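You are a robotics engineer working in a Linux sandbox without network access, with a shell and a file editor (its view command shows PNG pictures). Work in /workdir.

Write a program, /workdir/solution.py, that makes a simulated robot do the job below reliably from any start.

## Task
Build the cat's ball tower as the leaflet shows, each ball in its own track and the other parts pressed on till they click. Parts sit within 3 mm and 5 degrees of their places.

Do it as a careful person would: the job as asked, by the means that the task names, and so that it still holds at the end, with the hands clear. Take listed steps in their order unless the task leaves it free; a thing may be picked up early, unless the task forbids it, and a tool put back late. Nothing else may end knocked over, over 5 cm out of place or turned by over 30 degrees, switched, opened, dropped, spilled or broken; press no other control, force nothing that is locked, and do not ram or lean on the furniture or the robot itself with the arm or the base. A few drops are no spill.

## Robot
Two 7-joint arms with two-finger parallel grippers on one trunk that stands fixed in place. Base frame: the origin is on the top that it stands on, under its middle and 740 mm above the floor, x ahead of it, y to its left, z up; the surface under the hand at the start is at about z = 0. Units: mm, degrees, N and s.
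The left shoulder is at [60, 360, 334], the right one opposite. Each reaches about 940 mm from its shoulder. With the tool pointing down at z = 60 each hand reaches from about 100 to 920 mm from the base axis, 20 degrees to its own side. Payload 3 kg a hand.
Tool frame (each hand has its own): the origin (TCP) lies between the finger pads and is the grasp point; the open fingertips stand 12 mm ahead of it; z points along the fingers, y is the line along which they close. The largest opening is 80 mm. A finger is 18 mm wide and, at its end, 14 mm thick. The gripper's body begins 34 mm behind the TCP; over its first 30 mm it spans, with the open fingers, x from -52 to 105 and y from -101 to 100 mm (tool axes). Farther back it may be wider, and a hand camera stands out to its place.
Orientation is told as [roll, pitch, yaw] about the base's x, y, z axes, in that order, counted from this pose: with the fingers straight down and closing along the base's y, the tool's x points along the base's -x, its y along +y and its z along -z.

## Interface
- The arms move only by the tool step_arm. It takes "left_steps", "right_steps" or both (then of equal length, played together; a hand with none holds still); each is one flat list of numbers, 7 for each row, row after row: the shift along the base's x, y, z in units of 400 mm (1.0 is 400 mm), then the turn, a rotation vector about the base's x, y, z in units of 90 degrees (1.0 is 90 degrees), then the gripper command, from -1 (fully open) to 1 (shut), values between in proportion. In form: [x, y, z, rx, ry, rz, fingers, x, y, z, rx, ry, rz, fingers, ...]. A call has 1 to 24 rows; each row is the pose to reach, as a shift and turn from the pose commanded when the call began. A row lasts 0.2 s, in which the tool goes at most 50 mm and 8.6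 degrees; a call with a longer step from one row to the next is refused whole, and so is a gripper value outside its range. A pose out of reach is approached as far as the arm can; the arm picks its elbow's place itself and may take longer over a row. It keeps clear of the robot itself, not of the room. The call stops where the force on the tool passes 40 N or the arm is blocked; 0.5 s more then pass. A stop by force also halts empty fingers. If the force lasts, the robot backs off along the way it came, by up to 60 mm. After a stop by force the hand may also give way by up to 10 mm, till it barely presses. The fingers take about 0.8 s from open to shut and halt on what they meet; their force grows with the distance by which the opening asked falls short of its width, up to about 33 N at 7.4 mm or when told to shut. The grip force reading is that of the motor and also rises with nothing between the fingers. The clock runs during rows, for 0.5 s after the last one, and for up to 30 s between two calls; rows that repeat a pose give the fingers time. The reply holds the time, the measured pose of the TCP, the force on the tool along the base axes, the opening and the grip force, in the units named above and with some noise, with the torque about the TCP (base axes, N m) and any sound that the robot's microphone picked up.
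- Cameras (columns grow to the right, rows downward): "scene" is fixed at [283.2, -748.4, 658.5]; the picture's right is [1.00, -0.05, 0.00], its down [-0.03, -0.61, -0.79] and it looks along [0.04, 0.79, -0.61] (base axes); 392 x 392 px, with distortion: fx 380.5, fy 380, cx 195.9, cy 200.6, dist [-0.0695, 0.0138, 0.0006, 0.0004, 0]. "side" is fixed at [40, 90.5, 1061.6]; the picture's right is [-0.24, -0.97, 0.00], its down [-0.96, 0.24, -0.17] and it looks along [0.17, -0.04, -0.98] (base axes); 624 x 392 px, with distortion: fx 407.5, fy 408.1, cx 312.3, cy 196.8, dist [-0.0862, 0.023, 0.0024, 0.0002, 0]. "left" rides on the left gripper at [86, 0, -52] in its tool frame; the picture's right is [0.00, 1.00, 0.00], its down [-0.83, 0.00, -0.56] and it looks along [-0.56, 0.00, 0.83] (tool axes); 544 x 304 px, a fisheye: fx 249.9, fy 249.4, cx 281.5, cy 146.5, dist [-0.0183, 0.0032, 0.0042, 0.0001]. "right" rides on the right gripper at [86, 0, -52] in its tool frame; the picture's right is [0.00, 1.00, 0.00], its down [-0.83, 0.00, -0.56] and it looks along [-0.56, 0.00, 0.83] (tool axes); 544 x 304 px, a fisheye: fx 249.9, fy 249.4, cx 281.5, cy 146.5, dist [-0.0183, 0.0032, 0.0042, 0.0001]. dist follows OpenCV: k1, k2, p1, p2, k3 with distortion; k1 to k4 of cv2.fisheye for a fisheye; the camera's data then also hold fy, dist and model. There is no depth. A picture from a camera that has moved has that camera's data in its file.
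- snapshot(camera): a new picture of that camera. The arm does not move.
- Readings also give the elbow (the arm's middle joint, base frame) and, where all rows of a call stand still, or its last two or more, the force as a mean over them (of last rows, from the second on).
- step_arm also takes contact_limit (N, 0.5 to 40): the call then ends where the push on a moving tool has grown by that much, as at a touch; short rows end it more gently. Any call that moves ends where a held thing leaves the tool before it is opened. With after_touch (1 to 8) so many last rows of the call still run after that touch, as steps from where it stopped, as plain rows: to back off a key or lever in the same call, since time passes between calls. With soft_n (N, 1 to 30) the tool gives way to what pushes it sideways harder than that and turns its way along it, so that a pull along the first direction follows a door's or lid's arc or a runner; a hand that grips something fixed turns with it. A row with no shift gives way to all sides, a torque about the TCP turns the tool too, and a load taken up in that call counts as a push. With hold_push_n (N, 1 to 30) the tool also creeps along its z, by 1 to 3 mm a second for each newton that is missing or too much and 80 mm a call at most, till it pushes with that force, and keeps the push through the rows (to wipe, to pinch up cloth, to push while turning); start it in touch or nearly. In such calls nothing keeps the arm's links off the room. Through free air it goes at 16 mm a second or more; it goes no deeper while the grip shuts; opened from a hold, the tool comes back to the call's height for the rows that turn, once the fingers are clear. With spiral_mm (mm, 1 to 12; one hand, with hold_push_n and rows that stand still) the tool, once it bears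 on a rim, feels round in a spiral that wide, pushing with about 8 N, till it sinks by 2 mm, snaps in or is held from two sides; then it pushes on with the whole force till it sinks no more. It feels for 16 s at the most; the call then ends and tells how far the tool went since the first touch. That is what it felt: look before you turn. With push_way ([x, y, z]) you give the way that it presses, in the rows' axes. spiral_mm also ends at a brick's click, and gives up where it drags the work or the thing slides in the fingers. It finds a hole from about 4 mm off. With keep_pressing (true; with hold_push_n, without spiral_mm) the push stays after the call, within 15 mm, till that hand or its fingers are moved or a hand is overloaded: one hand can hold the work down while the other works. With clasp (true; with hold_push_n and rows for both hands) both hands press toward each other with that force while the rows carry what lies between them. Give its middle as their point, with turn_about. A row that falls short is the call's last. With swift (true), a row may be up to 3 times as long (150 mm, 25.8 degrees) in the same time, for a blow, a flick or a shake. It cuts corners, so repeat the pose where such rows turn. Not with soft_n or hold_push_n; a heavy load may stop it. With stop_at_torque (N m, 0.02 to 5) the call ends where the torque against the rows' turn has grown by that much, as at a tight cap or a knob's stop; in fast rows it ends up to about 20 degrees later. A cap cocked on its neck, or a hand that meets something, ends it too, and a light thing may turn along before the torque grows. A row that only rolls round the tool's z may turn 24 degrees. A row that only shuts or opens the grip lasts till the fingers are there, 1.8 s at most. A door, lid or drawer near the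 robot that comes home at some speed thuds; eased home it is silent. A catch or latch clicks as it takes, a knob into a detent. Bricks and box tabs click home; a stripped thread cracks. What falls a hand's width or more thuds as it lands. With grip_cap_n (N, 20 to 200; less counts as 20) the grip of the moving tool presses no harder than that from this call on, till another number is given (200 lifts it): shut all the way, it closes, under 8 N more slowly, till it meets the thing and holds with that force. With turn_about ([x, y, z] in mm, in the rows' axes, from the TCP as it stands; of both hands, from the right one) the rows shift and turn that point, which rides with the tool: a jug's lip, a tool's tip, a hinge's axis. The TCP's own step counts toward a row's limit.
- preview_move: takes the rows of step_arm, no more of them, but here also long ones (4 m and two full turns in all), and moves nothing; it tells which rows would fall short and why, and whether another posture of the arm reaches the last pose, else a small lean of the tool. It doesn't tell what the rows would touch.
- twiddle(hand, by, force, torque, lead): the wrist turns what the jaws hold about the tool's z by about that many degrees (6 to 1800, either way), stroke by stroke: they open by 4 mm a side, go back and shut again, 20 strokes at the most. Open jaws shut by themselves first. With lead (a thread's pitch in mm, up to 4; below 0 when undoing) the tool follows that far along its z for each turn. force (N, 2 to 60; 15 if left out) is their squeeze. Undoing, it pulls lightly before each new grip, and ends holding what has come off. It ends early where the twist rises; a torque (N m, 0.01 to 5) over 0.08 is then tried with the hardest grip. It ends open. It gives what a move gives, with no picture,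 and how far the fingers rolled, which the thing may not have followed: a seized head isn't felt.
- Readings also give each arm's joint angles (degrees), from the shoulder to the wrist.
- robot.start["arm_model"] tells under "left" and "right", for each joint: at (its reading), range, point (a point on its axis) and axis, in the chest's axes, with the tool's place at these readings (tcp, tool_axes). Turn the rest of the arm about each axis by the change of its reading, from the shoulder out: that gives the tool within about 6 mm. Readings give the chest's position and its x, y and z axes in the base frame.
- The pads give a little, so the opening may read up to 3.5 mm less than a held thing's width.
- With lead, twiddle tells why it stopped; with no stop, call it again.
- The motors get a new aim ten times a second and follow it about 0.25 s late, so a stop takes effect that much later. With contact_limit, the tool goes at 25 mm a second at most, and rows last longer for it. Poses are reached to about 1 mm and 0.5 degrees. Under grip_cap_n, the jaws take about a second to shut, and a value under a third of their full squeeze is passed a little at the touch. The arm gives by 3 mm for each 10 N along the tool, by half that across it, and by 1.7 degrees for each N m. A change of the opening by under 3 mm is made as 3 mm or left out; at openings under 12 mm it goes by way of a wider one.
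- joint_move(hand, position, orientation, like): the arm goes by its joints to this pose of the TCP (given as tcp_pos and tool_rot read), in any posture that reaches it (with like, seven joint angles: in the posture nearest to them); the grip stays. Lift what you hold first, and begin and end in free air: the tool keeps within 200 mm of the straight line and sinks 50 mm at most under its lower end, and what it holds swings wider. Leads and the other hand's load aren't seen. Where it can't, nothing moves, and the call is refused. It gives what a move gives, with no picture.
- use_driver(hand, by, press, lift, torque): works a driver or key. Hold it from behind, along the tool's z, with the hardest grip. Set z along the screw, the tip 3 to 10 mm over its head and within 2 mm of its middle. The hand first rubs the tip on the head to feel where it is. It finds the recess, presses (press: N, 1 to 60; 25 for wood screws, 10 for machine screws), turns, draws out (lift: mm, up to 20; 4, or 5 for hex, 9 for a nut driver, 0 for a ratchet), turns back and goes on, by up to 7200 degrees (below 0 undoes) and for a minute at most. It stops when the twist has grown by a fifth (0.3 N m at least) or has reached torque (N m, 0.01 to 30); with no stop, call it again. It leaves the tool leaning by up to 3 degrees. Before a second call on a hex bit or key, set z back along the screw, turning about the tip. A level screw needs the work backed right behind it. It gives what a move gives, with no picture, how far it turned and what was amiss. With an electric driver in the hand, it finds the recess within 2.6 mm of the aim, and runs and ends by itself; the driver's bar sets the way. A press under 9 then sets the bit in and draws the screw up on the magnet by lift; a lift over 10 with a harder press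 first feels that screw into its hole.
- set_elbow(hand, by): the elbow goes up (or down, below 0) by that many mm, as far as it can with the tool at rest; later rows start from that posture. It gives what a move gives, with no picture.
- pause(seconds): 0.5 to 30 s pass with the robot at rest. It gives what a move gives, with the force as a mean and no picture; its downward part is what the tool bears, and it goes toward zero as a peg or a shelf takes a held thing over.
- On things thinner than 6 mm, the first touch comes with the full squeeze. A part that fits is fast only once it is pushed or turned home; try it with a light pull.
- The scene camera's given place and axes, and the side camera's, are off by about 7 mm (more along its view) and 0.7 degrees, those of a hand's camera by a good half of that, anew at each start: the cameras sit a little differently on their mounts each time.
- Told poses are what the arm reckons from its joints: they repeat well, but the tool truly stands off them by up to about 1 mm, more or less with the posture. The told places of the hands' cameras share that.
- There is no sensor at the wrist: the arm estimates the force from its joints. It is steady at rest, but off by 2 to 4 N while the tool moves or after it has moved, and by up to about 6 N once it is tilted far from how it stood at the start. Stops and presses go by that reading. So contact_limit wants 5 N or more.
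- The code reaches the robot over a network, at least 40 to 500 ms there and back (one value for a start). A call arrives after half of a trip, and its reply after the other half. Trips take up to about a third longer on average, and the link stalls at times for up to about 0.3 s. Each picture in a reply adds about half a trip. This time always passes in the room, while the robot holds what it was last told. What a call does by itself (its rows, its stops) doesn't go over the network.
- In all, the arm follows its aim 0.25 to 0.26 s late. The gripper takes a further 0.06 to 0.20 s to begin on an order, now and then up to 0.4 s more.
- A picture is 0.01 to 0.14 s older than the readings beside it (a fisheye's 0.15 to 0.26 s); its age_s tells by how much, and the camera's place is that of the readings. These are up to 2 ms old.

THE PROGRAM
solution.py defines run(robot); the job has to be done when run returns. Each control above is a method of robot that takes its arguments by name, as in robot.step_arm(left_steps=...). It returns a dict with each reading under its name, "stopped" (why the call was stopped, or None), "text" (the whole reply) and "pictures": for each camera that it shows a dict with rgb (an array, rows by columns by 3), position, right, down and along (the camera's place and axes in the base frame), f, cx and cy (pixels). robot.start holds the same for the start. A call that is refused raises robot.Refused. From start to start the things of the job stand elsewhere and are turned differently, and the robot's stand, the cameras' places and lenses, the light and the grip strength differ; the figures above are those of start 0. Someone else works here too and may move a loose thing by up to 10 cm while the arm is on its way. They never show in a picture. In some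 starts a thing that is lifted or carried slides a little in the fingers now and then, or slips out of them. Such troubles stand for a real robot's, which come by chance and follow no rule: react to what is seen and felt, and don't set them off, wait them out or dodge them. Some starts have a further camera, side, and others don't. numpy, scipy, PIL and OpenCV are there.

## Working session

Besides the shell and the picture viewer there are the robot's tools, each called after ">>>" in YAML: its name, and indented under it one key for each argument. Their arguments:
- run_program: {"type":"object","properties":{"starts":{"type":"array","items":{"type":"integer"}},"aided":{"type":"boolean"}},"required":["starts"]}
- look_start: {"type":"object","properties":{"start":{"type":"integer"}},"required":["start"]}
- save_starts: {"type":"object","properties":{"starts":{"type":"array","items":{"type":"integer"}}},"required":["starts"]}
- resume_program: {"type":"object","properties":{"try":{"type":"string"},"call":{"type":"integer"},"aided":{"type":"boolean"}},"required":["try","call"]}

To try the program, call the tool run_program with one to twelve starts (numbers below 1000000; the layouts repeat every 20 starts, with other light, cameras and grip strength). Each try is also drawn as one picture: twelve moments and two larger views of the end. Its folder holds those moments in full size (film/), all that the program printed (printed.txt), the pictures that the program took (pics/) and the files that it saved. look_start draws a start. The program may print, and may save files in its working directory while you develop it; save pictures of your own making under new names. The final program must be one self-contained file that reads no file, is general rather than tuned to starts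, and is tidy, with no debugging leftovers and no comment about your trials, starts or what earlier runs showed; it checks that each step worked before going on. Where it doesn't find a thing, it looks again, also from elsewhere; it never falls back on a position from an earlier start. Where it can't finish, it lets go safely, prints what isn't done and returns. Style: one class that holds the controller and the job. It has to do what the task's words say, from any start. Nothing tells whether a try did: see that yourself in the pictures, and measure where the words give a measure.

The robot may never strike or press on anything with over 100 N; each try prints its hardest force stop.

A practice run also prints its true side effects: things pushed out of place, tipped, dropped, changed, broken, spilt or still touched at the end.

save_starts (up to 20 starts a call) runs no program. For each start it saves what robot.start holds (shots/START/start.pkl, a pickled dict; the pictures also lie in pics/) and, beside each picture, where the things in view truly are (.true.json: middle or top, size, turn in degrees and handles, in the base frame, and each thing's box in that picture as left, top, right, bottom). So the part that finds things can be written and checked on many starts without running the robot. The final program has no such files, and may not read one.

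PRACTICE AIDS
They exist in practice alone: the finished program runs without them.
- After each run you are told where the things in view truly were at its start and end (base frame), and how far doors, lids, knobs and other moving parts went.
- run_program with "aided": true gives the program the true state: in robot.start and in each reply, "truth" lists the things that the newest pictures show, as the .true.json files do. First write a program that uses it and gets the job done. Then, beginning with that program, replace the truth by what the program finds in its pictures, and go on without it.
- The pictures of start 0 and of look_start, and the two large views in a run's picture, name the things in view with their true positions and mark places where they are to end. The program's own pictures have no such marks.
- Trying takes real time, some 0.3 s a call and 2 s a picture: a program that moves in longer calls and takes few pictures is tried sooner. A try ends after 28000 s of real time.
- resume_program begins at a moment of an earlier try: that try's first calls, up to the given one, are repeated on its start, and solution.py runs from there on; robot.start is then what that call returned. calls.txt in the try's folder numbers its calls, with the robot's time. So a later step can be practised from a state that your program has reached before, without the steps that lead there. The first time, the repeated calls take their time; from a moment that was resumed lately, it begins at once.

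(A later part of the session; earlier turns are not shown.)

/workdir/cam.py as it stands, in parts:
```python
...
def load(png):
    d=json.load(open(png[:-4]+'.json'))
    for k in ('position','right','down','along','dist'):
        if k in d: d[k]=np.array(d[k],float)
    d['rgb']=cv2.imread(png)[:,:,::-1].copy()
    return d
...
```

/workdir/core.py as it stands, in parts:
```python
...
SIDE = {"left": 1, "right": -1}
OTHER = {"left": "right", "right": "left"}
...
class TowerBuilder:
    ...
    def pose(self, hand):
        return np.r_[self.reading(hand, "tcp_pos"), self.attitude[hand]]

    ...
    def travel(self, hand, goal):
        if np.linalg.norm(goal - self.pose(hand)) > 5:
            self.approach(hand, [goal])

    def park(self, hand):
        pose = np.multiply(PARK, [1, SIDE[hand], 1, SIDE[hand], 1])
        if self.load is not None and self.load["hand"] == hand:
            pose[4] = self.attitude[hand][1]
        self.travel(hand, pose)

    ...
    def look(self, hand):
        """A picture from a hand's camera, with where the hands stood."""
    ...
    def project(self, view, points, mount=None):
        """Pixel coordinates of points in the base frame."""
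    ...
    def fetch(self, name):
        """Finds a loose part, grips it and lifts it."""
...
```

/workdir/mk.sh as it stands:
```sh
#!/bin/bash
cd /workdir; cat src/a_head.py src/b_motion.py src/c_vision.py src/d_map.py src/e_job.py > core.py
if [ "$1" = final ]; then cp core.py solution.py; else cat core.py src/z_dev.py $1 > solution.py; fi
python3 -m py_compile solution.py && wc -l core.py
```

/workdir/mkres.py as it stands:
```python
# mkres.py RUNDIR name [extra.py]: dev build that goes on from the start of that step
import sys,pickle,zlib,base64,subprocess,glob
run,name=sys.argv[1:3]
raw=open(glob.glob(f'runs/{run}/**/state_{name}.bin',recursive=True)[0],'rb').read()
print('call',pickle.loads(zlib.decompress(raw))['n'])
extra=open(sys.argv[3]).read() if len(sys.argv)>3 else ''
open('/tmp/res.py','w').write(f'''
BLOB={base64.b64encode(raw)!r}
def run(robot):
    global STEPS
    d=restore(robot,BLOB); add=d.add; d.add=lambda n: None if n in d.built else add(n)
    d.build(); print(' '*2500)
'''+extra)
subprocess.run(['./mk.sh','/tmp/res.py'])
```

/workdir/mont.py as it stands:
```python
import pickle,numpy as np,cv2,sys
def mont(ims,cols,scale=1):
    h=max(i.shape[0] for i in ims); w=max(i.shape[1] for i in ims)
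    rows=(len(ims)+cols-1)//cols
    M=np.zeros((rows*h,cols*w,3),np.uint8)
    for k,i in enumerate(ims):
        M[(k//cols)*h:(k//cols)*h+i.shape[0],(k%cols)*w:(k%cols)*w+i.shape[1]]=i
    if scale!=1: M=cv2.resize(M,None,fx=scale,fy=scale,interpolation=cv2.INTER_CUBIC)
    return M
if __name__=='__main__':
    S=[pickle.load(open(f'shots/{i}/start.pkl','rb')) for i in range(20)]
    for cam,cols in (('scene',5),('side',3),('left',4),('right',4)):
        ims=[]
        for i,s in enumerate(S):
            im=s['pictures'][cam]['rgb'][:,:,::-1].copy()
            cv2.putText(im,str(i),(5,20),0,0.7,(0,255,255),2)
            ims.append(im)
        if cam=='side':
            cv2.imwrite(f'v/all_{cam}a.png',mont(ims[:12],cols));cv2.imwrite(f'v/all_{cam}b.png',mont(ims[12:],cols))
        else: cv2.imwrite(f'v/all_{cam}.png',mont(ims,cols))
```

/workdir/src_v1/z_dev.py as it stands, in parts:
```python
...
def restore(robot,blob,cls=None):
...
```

```bash
cd /workdir && for s in 20 32 36; do echo "### $s"; grep -B3 -A1 "FORCE\|TRAY\|fell short" runs/036_start$s/printed.txt | cut -c1-210 | head -50; done
```

```text
### 20
    [65] fit orange l1 [238.29  23.91  89.99  -0.17   0.03] 0.69 err [-0.71  0.91  0.99] tilt 0
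  [65] hold orange off [-5.35 -0.27 33.49] axis [ 0.17 -0.   -0.98] w 44.1 pose [238.9   24.   123.9  -30.     9.94]
    [66] fit base r1 [239.62  25.51   0.14  -0.01  -0.01] 0.95 err [0.62 1.51 0.14] tilt 0
   [69] FORCE left [-1.4  1.3  3.7] [239.5   24.4   91.9  -30.     9.96] stopped in row 15 (left hand): the force on the tool changed by as much as was asked; the commanded pose now lies on the row's line, as f
  [69] touch [238.92  24.36  57.99  -0.08  -0.02] [239.5   24.4   91.9  -30.     9.96] [-1.4  1.3  3.7]
   [70] FORCE left [-3.8  3.1 13.8] [239.5   24.4   91.8  -30.     9.96] None
   [71] FORCE left [-4.7  4.1 17.3] [239.5   24.4   91.7  -30.     9.96] None
   [72] FORCE left [-5.7  4.9 20.8] [239.5   24.3   91.7  -30.     9.96] None
   [73] t=125.4 step_arm ['heard: snap']
   [73] FORCE left [-8.9  7.3 27.4] [239.3   24.5   91.1  -30.     9.96] None
  [74] pressed 1 [239.3   24.5   91.1  -30.     9.96] [ 0.8 -0.7  1.3] 44.1
--
    [122] fit green r1 [238.94  25.06 134.03   0.28   0.12] 0.75 err [-0.06  0.06  0.03] tilt 0
  [122] hold green off [-0.36 -0.21 34.07] axis [ 0.01 -0.   -1.  ] w 44.1 pose [238.7   25.1  168.1   30.     0.32]
    [123] fit orange l1 [237.74  26.19  55.96   0.     0.  ] 0.95 err [-1.26  1.19 -0.04] tilt 0
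   [126] FORCE right [-0.5 -2.  -1.1] [239.2   25.4  143.6   30.     0.34] stopped in row 8 (right hand): the force on the tool changed by as much as was asked; the commanded pose now lies on the row's line, as
   [127] t=207.5 step_arm ['the right tool went since the first touch: [-6.6, -11.6, -8.6]', 'heard: snap', 'stopped in row 2 (right hand): the force on the tool passed its limit at 52 N (the readings are from 
   [127] FORCE right [-1.7 -2.4  0.5] [232.8   14.   134.2   30.     0.34] stopped in row 2 (right hand): the force on the tool passed its limit at 52 N (the readings are from after the stop); the commanded pos
  [127] touch [233.15  13.89 100.13   0.16  -0.06] [232.8   14.   134.2   30.     0.34] [-1.7 -2.4  0.5]
--
    [183] fit roof r1 [232.47  13.96 177.74   0.08  -0.31] 0.95 err [-0.53 -0.04 -0.26] tilt 0
  [183] hold roof off [-16.31   0.16  29.1 ] axis [ 0.5   0.   -0.87] w 38.6 pose [232.6   13.9  211.1   30.    29.71]
    [184] fit green l1 [231.15  15.86  99.99   0.01  -0.  ] 0.99 err [-0.85  1.86 -0.01] tilt 0
   [187] FORCE right [-1.7 -2.7  1.4] [232.6   14.2  178.3   30.    29.71] stopped in row 16 (right hand): the force on the tool changed by as much as was asked; the commanded pose now lies on the row's line, a
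  [187] touch [232.22  14.23 144.94   0.03   0.12] [232.6   14.2  178.3   30.    29.71] [-1.7 -2.7  1.4]
   [188] FORCE right [-3.7 -5.7 11.8] [232.7   14.3  178.1   30.    29.71] None
   [189] FORCE right [-4.5 -7.  15.6] [232.7   14.3  178.1   30.    29.71] None
   [190] t=303.2 step_arm ['heard: snap']
   [190] FORCE right [-6.1 -9.7 20.7] [232.4   14.3  177.    30.    29.71] None
  [191] pressed 1 [232.4   14.2  177.1   30.    29.71] [-2.2 -4.5  5. ] 38.3
--
    [210] fit stalk r1 [232.64  13.55 202.1    0.17  -0.37] 1.00 err [-0.36 -0.45 -0.4 ] tilt 0
  [210] hold stalk off [-69.67   0.17  58.38] axis [ 0.77 -0.   -0.64] w 12.5 pose [232.1   13.4  293.    30.    49.77]
    [210] fit roof r1 [232.23  13.57 144.02   0.    -0.  ] 1.00 err [ 0.23 -0.43  0.02] tilt 0
   [213] FORCE right [-2.9 -2.8  1.9] [232.3   13.6  260.5   30.    50.11] stopped in row 15 (right hand): the force on the tool changed by as much as was asked; the commanded pose now lies on the row's line, a
  [213] touch [232.7   13.67 169.6    0.12  -0.29] [232.3   13.6  260.5   30.    50.11] [-2.9 -2.8  1.9]
   [214] FORCE right [-3.3 -3.7 11.5] [232.7   14.1  260.3   30.    50.11] None
   [215] FORCE right [-3.7 -3.1 14.9] [233.2   14.2  260.4   30.    50.11] None
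   [216] t=344.9 step_arm ['heard: snap']
   [216] FORCE right [-5.2 -4.1 18.9] [232.9   14.1  259.2   30.    50.11] None
  [217] pressed 1 [232.8   13.8  259.2   30.    50.11] [-3.5 -1.5  4.3] 12.5
--
    [242] fit pompom r1 [232.69  14.88 282.85  -0.12  -0.19] 0.94 err [ 0.69 -0.12 -1.15] tilt 1
  [242] hold pompom off [-0.99 -0.11  8.35] axis [ 0.01  0.   -1.  ] w 33.3 pose [231.8  14.5 291.2  30.    0.3]
   [249] t=395.6 step_arm ['heard: snap']
   [249] FORCE right [ 0.8 -1.5 -0.5] [232.8  14.6 307.4  30.    0. ] stopped in row 12 (right hand): the force on the tool changed by as much as was asked; the commanded pose now lies on the row's line, as far
  [249] touch None [232.8  14.6 307.4  30.    0. ] [ 0.8 -1.5 -0.5]
### 32
    [65] fit orange l1 [252.27 -34.8   89.95  -0.24  -0.24] 0.68 err [ 1.27  0.2  -0.05] tilt 0
  [65] hold orange off [-0.96  0.31 33.06] axis [-0.  0. -1.] w 43.8 pose [251.   -34.5  123.   -30.    -0.19]
    [66] fit base r1 [251.89 -35.18   0.13  -0.01  -0.01] 0.89 err [-0.11 -0.18  0.13] tilt 0
   [69] FORCE left [ 2.8 -0.3  2.1] [251.   -35.    90.4  -30.    -0.17] stopped in row 15 (left hand): the force on the tool changed by as much as was asked; the commanded pose now lies on the row's line, as f
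  [69] touch [252.12 -35.22  57.35  -0.09   0.02] [251.   -35.    90.4  -30.    -0.17] [ 2.8 -0.3  2.1]
   [71] FORCE left [ 1.9  1.3 14.6] [251.3  -35.3   90.2  -30.    -0.17] None
   [72] FORCE left [ 1.5  2.2 17.9] [251.3  -35.4   90.2  -30.    -0.17] None
   [73] t=128.7 step_arm ['heard: snap']
   [73] FORCE left [ 1.4  7.8 23.6] [251.5  -35.    89.   -30.    -0.17] None
  [74] pressed 1 [251.5  -35.    89.   -30.    -0.17] [4.1 1.9 5.5] 43.8
--
    [121] fit green r1 [250.47 -35.57 134.52   0.07  -0.01] 0.83 err [0.47 0.43 0.52] tilt 0
  [121] hold green off [ 0.37 -0.04 33.58] axis [ 0.  0. -1.] w 44.0 pose [250.8  -35.4  168.1   30.     0.03]
    [122] fit orange l1 [251.67 -34.66  55.89   0.    -0.  ] 0.89 err [ 0.67  0.34 -0.11] tilt 0
   [125] FORCE right [-1.  -0.7 -0.1] [251.6  -35.1  135.1   30.     0.04] stopped in row 15 (right hand): the force on the tool changed by as much as was asked; the commanded pose now lies on the row's line, a
  [125] touch [251.21 -35.3  101.52   0.02   0.08] [251.6  -35.1  135.1   30.     0.04] [-1.  -0.7 -0.1]
   [126] FORCE right [-1.6 -0.5 10. ] [251.5  -35.1  134.9   30.     0.04] None
   [127] FORCE right [-1.8 -1.9 14. ] [251.8  -35.   134.9   30.     0.04] None
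   [128] t=212.9 step_arm ['heard: snap']
   [128] FORCE right [-5.1 -7.  22.1] [251.7  -34.7  134.1   30.     0.04] None
  [129] pressed 1 [251.5  -34.9  134.1   30.     0.04] [ 0.7  2.9 -2.3] 44.0
--
    [154] fit blue l1 [205.87  -9.29 208.58   0.    -0.  ] 1.00 err [-0.13 -0.29 -0.42] tilt 50
  [154] hold blue off [-5.85  0.37  4.54] axis [-0. -0. -1.] w 30.4 pose [200.6  -6.7 213.1 -30.    0. ]
    [154] fit green l1 [251.28 -35.55 100.     0.     0.02] 0.99 err [ 0.28  0.45 -0.  ] tilt 0
   [157] FORCE left [-0.1 -1.3  2.1] [200.3  -6.6 131.4 -30.    0. ] stopped in row 5 (left hand): the force on the tool changed by as much as was asked; the commanded pose now lies on the row's line, as far al
    [162] fit blue l1 [205.23  -8.93 121.     0.    -0.  ] 1.00 err [0.23 0.07 0.  ] tilt 50
--
    [182] fit roof r1 [251.3  -35.42 178.02  -0.09  -0.29] 1.00 err [ 0.3   0.58 -0.98] tilt 0
  [182] hold roof off [-21.09  -0.34  24.97] axis [ 0.65  0.   -0.76] w 38.3 pose [251.  -35.1 210.7  30.   40.2]
    [183] fit green l1 [251.53 -35.86  99.99   0.    -0.  ] 0.99 err [ 0.53  0.14 -0.01] tilt 0
   [186] FORCE right [-1.1 -0.2  1.5] [251.  -34.7 177.5  30.   40.2] stopped in row 16 (right hand): the force on the tool changed by as much as was asked; the commanded pose now lies on the row's line, as far
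  [186] touch [251.12 -34.93 144.82   0.07   0.04] [251.  -34.7 177.5  30.   40.2] [-1.1 -0.2  1.5]
   [187] FORCE right [-2.5 -1.7 12. ] [251.3 -34.4 177.3  30.   40.2] None
   [188] FORCE right [-3.9 -3.6 16.2] [251.3 -34.3 177.2  30.   40.2] None
   [189] t=304.9 step_arm ['heard: snap']
   [189] FORCE right [-4.9 -4.9 20.8] [251.  -34.6 176.3  30.   40.2] None
  [190] pressed 1 [251.  -34.7 176.4  30.   40.2] [-2.1 -1.3  5.8] 38.3
--
    [209] fit stalk r1 [251.76 -35.47 201.96  -0.17  -0.49] 1.00 err [ 0.76  0.53 -0.54] tilt 0
  [209] hold stalk off [-70.73  -0.34  57.97] axis [ 0.77  0.   -0.64] w 12.4 pose [250.7  -35.1  293.4   30.    50.18]
    [209] fit roof r1 [251.01 -35.17 143.95   0.     0.  ] 1.00 err [ 0.01 -0.17 -0.05] tilt 0
   [212] FORCE right [-1.6  1.1  2.7] [251.1  -34.9  260.7   30.    50.54] stopped in row 15 (right hand): the force on the tool changed by as much as was asked; the commanded pose now lies on the row's line, a
  [212] touch [251.41 -35.58 169.25  -0.36  -0.02] [251.1  -34.9  260.7   30.    50.54] [-1.6  1.1  2.7]
   [213] FORCE right [-2.2  0.4 13.3] [251.4  -34.5  260.5   30.    50.54] None
   [214] t=346.4 step_arm ['heard: snap']
   [214] FORCE right [-1.6 -0.6 14.1] [251.   -34.5  259.7   30.    50.54] None
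  [215] pressed 1 [251.   -34.6  259.7   30.    50.54] [-1.9  0.2  6.5] 12.4
--
    [237] fit stalk r1 [251.12 -35.87 167.93  -0.01  -0.03] 0.87 err [ 0.12 -0.87 -0.57] tilt 0
### 36
    [62] fit orange l1 [363.22 -29.94  90.1   -0.29   0.14] 0.68 err [-1.78  0.06  0.1 ] tilt 0
  [62] hold orange off [ 0.94 -0.37 34.1 ] axis [-0.  0. -1.] w 44.1 pose [364.2 -30.  124.2 -30.   -0.1]
    [63] fit base r1 [364.9  -28.98   0.1   -0.01  -0.  ] 0.92 err [-0.1   1.02  0.1 ] tilt 0
   [66] FORCE left [-0.9  2.3  3.7] [364.9  -30.    91.4  -30.    -0.08] stopped in row 16 (left hand): the force on the tool changed by as much as was asked; the commanded pose now lies on the row's line, as f
  [66] touch [364.22 -29.9   57.29  -0.23  -0.36] [364.9  -30.    91.4  -30.    -0.08] [-0.9  2.3  3.7]
   [67] FORCE left [-1.6  3.9 10. ] [364.9  -30.    91.3  -30.    -0.08] None
   [68] FORCE left [-2.1  4.7 12.8] [364.9  -30.    91.2  -30.    -0.08] None
   [69] FORCE left [-2.8  5.5 15.5] [364.9  -30.    91.2  -30.    -0.08] None
   [70] FORCE left [-4.   7.4 21.3] [364.9  -30.1   91.1  -30.    -0.08] None
   [71] t=131.0 step_arm ['heard: snap']
   [71] FORCE left [-5.1  7.8 21.4] [364.7  -30.1   89.8  -30.    -0.08] None
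  [72] pressed 1 [364.7  -30.1   89.9  -30.    -0.08] [-0.5  2.1  4.7] 44.1
--
    [131] fit pompom l1 [390.67 245.7   44.08   0.05   0.19] 0.87 err [-0.33  0.7   0.08] tilt 59
    [131] fit pompom l1 [391.34 245.41  43.01   0.05   0.19] 0.89 err [ 0.34  0.41 -0.99] tilt 59
  [131] hold pompom off [-4.14 -0.65  9.22] axis [ 0.35  0.   -0.94] w 33.4 pose [390.9 246.2  53.1 -15.   20.4]
   [133] FORCE left [0.2 0.2 3.1] [389.9 246.9  26.5 -15.   20.4] stopped in row 7 (left hand): the force on the tool changed by as much as was asked; the commanded pose now lies on the row's line, as far along
== [135] t=248.4 add green
--
    [155] fit green r1 [363.92 -29.35 134.55   0.24  -0.21] 0.83 err [-0.08  0.65  0.55] tilt 0
  [155] hold green off [-0.51  0.35 34.46] axis [ 0. -0. -1.] w 43.7 pose [363.5  -30.   169.    30.    -0.02]
    [156] fit orange l1 [363.89 -29.74  55.94   0.    -0.01] 0.93 err [-1.11  0.26 -0.06] tilt 0
   [159] FORCE right [-0.8 -0.9  1.6] [364.6 -29.7 135.9  30.    0. ] stopped in row 16 (right hand): the force on the tool changed by as much as was asked; the commanded pose now lies on the row's line, as far
  [159] touch [364.84 -29.23 101.44  -0.05   0.08] [364.6 -29.7 135.9  30.    0. ] [-0.8 -0.9  1.6]
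   [160] FORCE right [-3.1 -3.6 11.3] [365.  -29.5 135.8  30.    0. ] None
   [161] FORCE right [-5.  -5.2 15.4] [365.  -29.5 135.7  30.    0. ] None
   [162] FORCE right [-6.  -6.1 18.9] [365.1 -29.4 135.6  30.    0. ] None
   [163] t=296.0 step_arm ['heard: snap']
   [163] FORCE right [-8.3 -8.5 24.9] [364.6 -29.7 134.7  30.    0. ] None
  [164] pressed 1 [364.6 -29.7 134.7  30.    0. ] [-2.1 -1.3  5.2] 43.7
--
    [213] fit roof r1 [365.74 -29.1  177.69   0.09   0.02] 0.88 err [-0.26 -0.1  -0.31] tilt 0
  [213] hold roof off [-10.73   0.21  31.12] axis [ 0.35 -0.   -0.94] w 39.5 pose [366.4  -28.9  210.6   30.    20.21]
    [214] fit green l1 [363.88 -30.01 100.01   0.01  -0.  ] 0.94 err [-1.12 -0.01  0.01] tilt 0
   [217] FORCE right [-1.  -0.1  1.9] [365.5  -29.2  178.2   30.    20.23] stopped in row 16 (right hand): the force on the tool changed by as much as was asked; the commanded pose now lies on the row's line, a
  [217] touch [364.89 -29.25 145.29   0.36  -0.06] [365.5  -29.2  178.2   30.    20.23] [-1.  -0.1  1.9]
   [218] FORCE right [-3.5 -2.4 11. ] [365.6  -29.2  177.9   30.    20.23] None
   [219] FORCE right [-4.5 -3.4 14.7] [365.6  -29.1  177.9   30.    20.23] None
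   [220] FORCE right [-6.2 -5.2 20.9] [365.7  -29.   177.7   30.    20.23] None
   [221] t=395.5 step_arm ['heard: snap']
   [221] FORCE right [-7.  -5.5 22.3] [365.5  -29.1  176.8   30.    20.23] None
  [222] pressed 1 [365.4  -29.1  176.8   30.    20.23] [-1.4  0.3  4.9] 39.5
--
    [241] fit stalk r1 [365.96 -30.14 202.38   0.04  -0.93] 0.94 err [-0.04 -0.14 -0.12] tilt 0
  [241] hold stalk off [-31.13  -0.17  85.  ] axis [ 0.36  0.   -0.93] w 12.5 pose [365.5  -29.7  292.9   30.    19.96]
    [241] fit roof r1 [364.79 -29.52 144.02   0.    -0.  ] 1.00 err [-0.21  0.48  0.02] tilt 0
   [244] FORCE right [ 0.8 -0.3  2.3] [365.8  -28.6  260.4   30.    20.82] stopped in row 15 (right hand): the force on the tool changed by as much as was asked; the commanded pose now lies on the row's line, a
  [244] touch [364.82 -29.71 169.89  -0.38  -0.01] [365.8  -28.6  260.4   30.    20.82] [ 0.8 -0.3  2.3]
   [245] FORCE right [ 0.2 -0.8  9.3] [366.1  -28.4  260.2   30.    20.82] None
   [246] FORCE right [ 0.1 -0.9 11.9] [366.1  -28.1  260.1   30.    20.82] None
```

```bash
cd /workdir; sed -n '/walled green/,/add green/p' runs/036_start36/printed.txt | cut -c1-170; echo ...; sed -n '/add pompom/,$p' runs/036_start36/printed.txt | grep -v "FORCE\|^ *$\|fit roof\|fit stalk" | cut -c1-150 | head -24; sed -n '118,128p' runs/036_start36/calls.txt | tr '\n' ';'
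```

```text
  [99] walled green True 0
    [105] fit pompom r1 [517.86 -37.51  18.17  -0.     0.  ] 1.00 err [-1.14  0.49  2.17] tilt 0
moving the pompom aside: the pompom part has moved
  [108] walled green True 0
    [112] fit pompom r1 [513.86  24.77  18.04  -0.     0.  ] 1.00 err [-0.14  0.77  2.04] tilt 59
moving the pompom aside: the pompom part has moved
  [112] walled green True 0
    [118] fit pompom l1 [513.42  24.16  18.42  -0.     0.  ] 1.00 err [-0.58  0.16  2.42] tilt 59
    [120] fit pompom l2 [513.39  24.05  18.29  -0.     0.  ] 1.00 err [-0.61  0.05  2.29] tilt 59
  [125] hold pompom off [-1.87 -0.    7.64] axis [ 0.35  0.   -0.94] w 33.4 pose [514.3  24.3  26.1   0.   20. ]
    [131] fit pompom l1 [390.67 245.7   44.08   0.05   0.19] 0.87 err [-0.33  0.7   0.08] tilt 59
    [131] fit pompom l1 [391.34 245.41  43.01   0.05   0.19] 0.89 err [ 0.34  0.41 -0.99] tilt 59
  [131] hold pompom off [-4.14 -0.65  9.22] axis [ 0.35  0.   -0.94] w 33.4 pose [390.9 246.2  53.1 -15.   20.4]
   [133] FORCE left [0.2 0.2 3.1] [389.9 246.9  26.5 -15.   20.4] stopped in row 7 (left hand): the force on the tool changed by as much as was asked; the commanded pose 
== [135] t=248.4 add green
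...
== [253] t=451.5 add pompom
    [259] fit pompom l1 [389.7  246.15  20.2   -0.    -0.  ] 1.00 err [-0.3   0.15  0.2 ] tilt 59
    [261] fit pompom l2 [389.8 246.2  19.9  -0.   -0. ] 0.89 err [-0.2  0.2 -0.1] tilt 59
   [266] t=471.8 step_arm ['stopped in row 1 (left hand): the held thing left the tool; the commanded pose is now the measured one']
  [266] hold pompom off [ 0.14 -0.    7.1 ] axis [-0.  0. -1.] w 33.1 pose [390.  246.5  27.  -15.    0. ]
    [271] fit pompom l1 [366.25 -30.49 320.61  -0.19  -0.12] 0.85 err [ 1.25 -0.49 -0.39] tilt 59
  [271] hold pompom off [-0.81 -0.2   7.  ] axis [-0.  0. -1.] w 33.1 pose [365.6 -29.9 327.6 -30.   -0.2]
    [275] fit pompom l1 [365.29 -30.5  285.81   0.17  -0.1 ] 0.78 err [ 2.29 -0.5  -2.19] tilt 64
    [275] fit pompom l1 [364.44 -30.15 286.86   0.17  -0.1 ] 0.70 err [ 1.44 -0.15 -1.14] tilt 64
  [275] hold pompom off [-0.44 -0.74  3.54] axis [-0.  0. -1.] w 33.1 pose [364.4 -29.3 290.4 -30.   -0.2]
    [280] fit pompom l1 [367.28 -29.68 286.05  -0.11   0.41] 0.74 err [ 1.28 -0.68 -1.95] tilt 64
    [280] fit pompom l1 [366.91 -29.37 286.72  -0.11   0.41] 0.71 err [ 0.91 -0.37 -1.28] tilt 64
  [280] hold pompom off [-0.58  0.02  0.38] axis [-0.  0. -1.] w 33.1 pose [366.4 -29.1 287.1 -30.   -0.2]
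    [285] fit pompom l1 [364.   -30.32 286.13   0.1    0.17] 0.75 err [ 2.   -1.32 -1.87] tilt 64
    [285] fit pompom l1 [363.64 -30.14 286.81   0.1    0.17] 0.81 err [ 1.64 -1.14 -1.19] tilt 64
  [285] hold pompom off [-0.79 -0.5  -3.01] axis [-0.  0. -1.] w 33.1 pose [363.2 -29.3 283.8 -30.   -0.2]
    [290] fit pompom l1 [366.74 -29.05 285.97   0.03   0.45] 0.81 err [ 1.74 -1.05 -2.03] tilt 61
    [290] fit pompom l1 [366.42 -28.86 286.47   0.03   0.45] 0.79 err [ 1.42 -0.86 -1.53] tilt 61
  [290] hold pompom off [-0.51 -0.69 -5.37] axis [-0.  0. -1.] w 33.1 pose [366.3 -28.  281.1 -30.   -0.2]
    [296] fit pompom l1 [391.08 245.33  50.62  -0.17   0.15] 0.81 err [ 2.08 -0.67 -1.38] tilt 61
  [296] hold pompom off [-1.33 -0.75 -5.52] axis [-0.  0. -1.] w 33.1 pose [390.  246.4  45.1 -15.   -0.2]
adding the pompom part: the pompom didn't find the stalk's tip
== [300] t=531.4 add pompom
    [304] fit pompom l1 [388.4  248.64  20.31  -0.    -0.  ] 1.00 err [0.4  0.64 0.31] tilt 59
118 219.0 s snapshot;119 221.6 s step_arm;120 221.8 s snapshot;121 223.4 s step_arm;122 225.8 s step_arm;123 227.6 s step_arm;124 228.8 s step_arm;125 231.2 s step_arm;126 233.4 s step_arm;127 233.8 s preview_move;128 235.1 s step_arm;
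```

```bash
cd /workdir && cat pc.py; ls runs/036_start36/pics | head -5; sed -n '103,112p' runs/036_start36/calls.txt | tr '\n' ';'; python3 pc.py 036_start36 a "[105,107,112,120]" 2 1
```

```text
# pictures by snapshot call number: pc.py RUNDIR out "calls" cols scale [crop]
from mont import *
import glob,sys
run,out=sys.argv[1:3]; calls=eval(sys.argv[3]); cols=int(sys.argv[4]); sc=float(sys.argv[5])
def pics(run):
    snaps=[int(l.split()[0]) for l in open(f'runs/{run}/calls.txt') if 'snapshot' in l]
    fs=[f for f in sorted(glob.glob(f'runs/{run}/pics/*.png'),key=lambda f:int(f.split('/')[-1].split('_')[0])) if '/000_' not in f]
    assert len(snaps)==len(fs),(len(snaps),len(fs))
    return dict(zip(snaps,fs))
ims=[]
for c in calls:
    r,c=c if isinstance(c,tuple) else (run,c)
    P=pics(r); c=min(P,key=lambda k:abs(k-c)); f=P[c]; im=cv2.imread(f)
    if 'left' in f or 'right' in f: im=cv2.rotate(im,cv2.ROTATE_180)
    if len(sys.argv)>6:
        a,b,cc,d=eval(sys.argv[6]); im=im[b:d,a:cc].copy()
    cv2.putText(im,f'{r[-3:]} {c} '+f.split('_')[-1][0],(5,15),0,0.45,(0,255,255),1); ims.append(im)
cv2.imwrite(f'v/{out}.png',mont(ims,cols,sc))
000_left.json
000_left.png
000_right.json
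000_right.png
000_scene.json
103 187.9 s preview_move;104 191.7 s step_arm;105 191.9 s snapshot;106 194.4 s step_arm;107 194.7 s snapshot;108 197.0 s step_arm;109 202.7 s step_arm;110 203.0 s preview_move;111 204.2 s step_arm;112 204.5 s snapshot;
```

View /workdir/v/a.png

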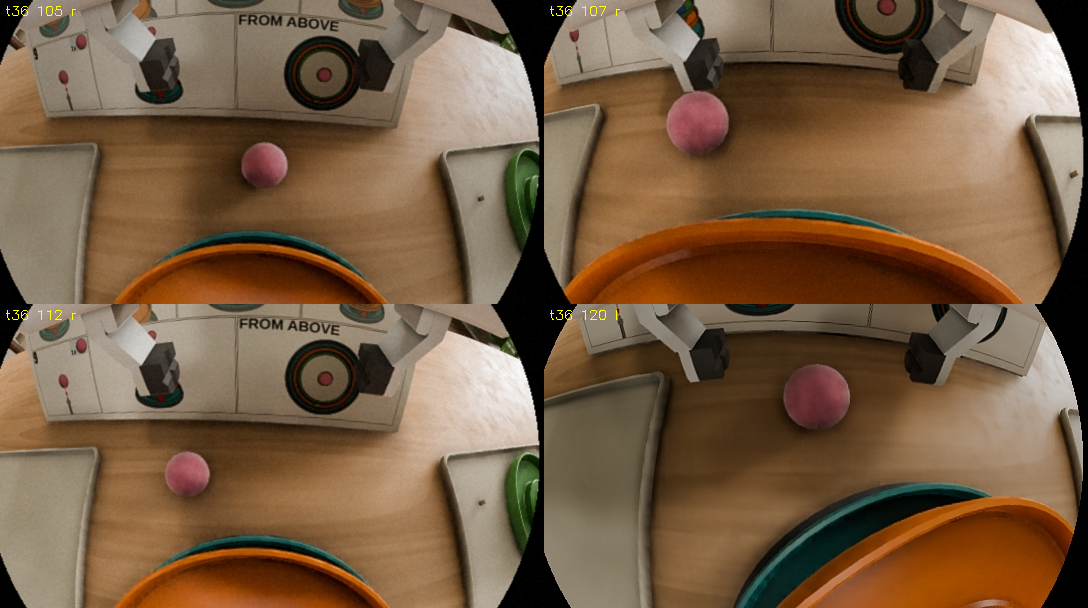

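```bash
cd /workdir && cat > exp28.py <<'E'
def run(robot):
    d=restore(robot,BLOB); d.fetch('pompom'); h=d.load['hand']; o=OTHER[h]; d.park(h); s=SIDE[h]
    for H,O in (((430,30,420,90,100),(430,-45,368,-90,100)),((430,30,420,90,60),None),((430,30,420,90,130),None),((430,30,420,50,100),None),((430,30,420,130,100),None)):
        try:
            d.travel(h,np.multiply(H,[1,s,1,s,1]))
            if O: d.travel(o,np.multiply(O,[1,s,1,s,1]))
            v=d.look(o); print('LOOK',d.n,d.pose(h),d.pose(o),d.project(v,d.at['pompom'][:3]),[(t['centre'],t['tilt']) for t in d.truth if 'pompom' in t['name']], d.at['pompom'])
        except RuntimeError as e: print(e)
    print([t for t in d.truth if 'pompom' in t['name']])
    print(' '*2500)
E
python3 mkres.py 036_start36 pompom exp28.py
```

```text
1232 core.py
call 253
```

>>> resume_program:
  try: "036_start36"
  call: 253
  aided: true

```text
start 36: the program ran to its end; ended at 510 s after 36 calls; force stops 0; side effects: cat pompom is still touched; picture: runs/037_start36/film.png
truly, at the start (base frame, mm): cat tower base middle [365.0, -30.0, 34.0], turned -92.0 degrees; track ball middle [279.0, 270.0, 22.0], turned -90.0 degrees; track ball middle [280.0, 195.0, 22.0], turned -90.0 degrees; track ball middle [279.0, 345.0, 22.0], turned -90.0 degrees; middle ball track middle [434.0, 281.0, 32.0], turned -90.0 degrees; upper ball track middle [461.0, -400.0, 32.0], turned -85.0 degrees; tower roof middle [306.0, -326.0, 22.0], turned -85.0 degrees; spring stalk middle [303.0, -460.0, 58.0], turned -85.0 degrees; felt pompom middle [519.0, -38.0, 17.0], turned -99.0 degrees; cat tower leaflet middle [672.0, 32.0, 133.0], turned -94.0 degrees; first cat tower tray middle [384.0, 261.0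, 6.0], turned -90.0 degrees; blue t-shirt middle [399.0, 505.0, 39.0], its own corners (two of the hem, then the upper outer ends) [[403.0, 428.0, 7.0], [372.0, 511.0, 2.0], [499.0, 525.0, 1.0], [327.0, 449.0, 3.0]], the middle of its top edge [474.0, 566.0, 7.0], 15% lying open; second cat tower tray middle [390.0, -367.0, 9.0], turned -85.0 degrees
truly, at the end (base frame, mm): cat tower base middle [365.0, -30.0, 34.0], turned -92.0 degrees; track ball middle [298.0, 10.0, 33.0], turned -120.0 degrees; track ball middle [310.0, 3.0, 77.0], turned -104.0 degrees; track ball middle [320.0, -3.0, 121.0], turned -82.0 degrees; middle ball track middle [365.0, -30.0, 84.0], turned -120.0 degrees; upper ball track middle [365.0, -30.0, 128.0], turned -55.0 degrees; tower roof middle [365.0, -30.0, 162.0], turned -55.0 degrees; spring stalk middle [365.0, -30.0, 220.0], turned -39.0 degrees; felt pompom middle [435.0, 28.0, 452.0], turned -13.0 degrees; cat tower leaflet middle [672.0, 32.0, 133.0], turned -94.0 degrees
```

```bash
cd /workdir && grep -v "^ *$" runs/037_start36/printed.txt | cut -c1-260 | head -30; ls runs/037_start36/pics | grep png
```

```text
    [259] fit pompom l1 [389.89 246.47  20.3    0.     0.  ] 1.00 err [-0.11  0.47  0.3 ] tilt 59
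    [261] fit pompom l2 [389.75 246.43  20.04  -0.     0.  ] 0.95 err [-0.25  0.43  0.04] tilt 59
   [266] t=471.4 step_arm ['stopped in row 1 (left hand): the held thing left the tool; the commanded pose is now the measured one']
  [266] hold pompom off [0.29 0.   6.76] axis [ 0.  0. -1.] w 33.1 pose [390.  246.2  26.8 -15.    0. ]
LOOK 274 [430.4  30.4 420.2  90.  100. ] [429.8 -45.2 368.2 -90.  100. ] [277.36  78.24] [([431.0, 25.0, 422.0], 110)] [ 430.38   23.5   421.78 -100.09    0.11]
LOOK 277 [429.8  29.8 419.5  90.   60. ] [429.7 -45.4 368.1 -90.  100. ] [276.4   87.58] [([431.0, 25.0, 418.0], 88)] [429.83  23.79 416.4  -60.2   -0.46]
LOOK 280 [430.4  29.5 420.9  90.  130. ] [429.7 -45.5 368.1 -90.  100. ] [277.38  71.31] [([431.0, 26.0, 425.0], 122)] [ 430.38   24.48  425.44 -129.6     0.18]
LOOK 285 [429.6  30.  420.5  50.  100. ] [429.7 -45.4 368.1 -90.  100. ] [268.23  77.46] [([427.0, 25.0, 422.0], 110)] [425.36  24.93 421.95 -76.75  63.94]
   [289] t=509.6 step_arm ['left hand out of reach, approached as far as the arm can: row 1 (row 1: joint 5 at its end (1 is at the shoulder); short by 5.0 mm and 1.0 degrees)']
the left arm fell short
[{'name': 'felt pompom', 'centre': [427.0, 25.0, 422.0], 'size': [36.0, 36.0, 34.0], 'yaw': -92.0, 'tilt': 110, 'foot_top_z': [395.0, 450.0]}]
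295_right.png
302_left.png
304_left.png
318_right.png
321_right.png
324_right.png
329_right.png
```

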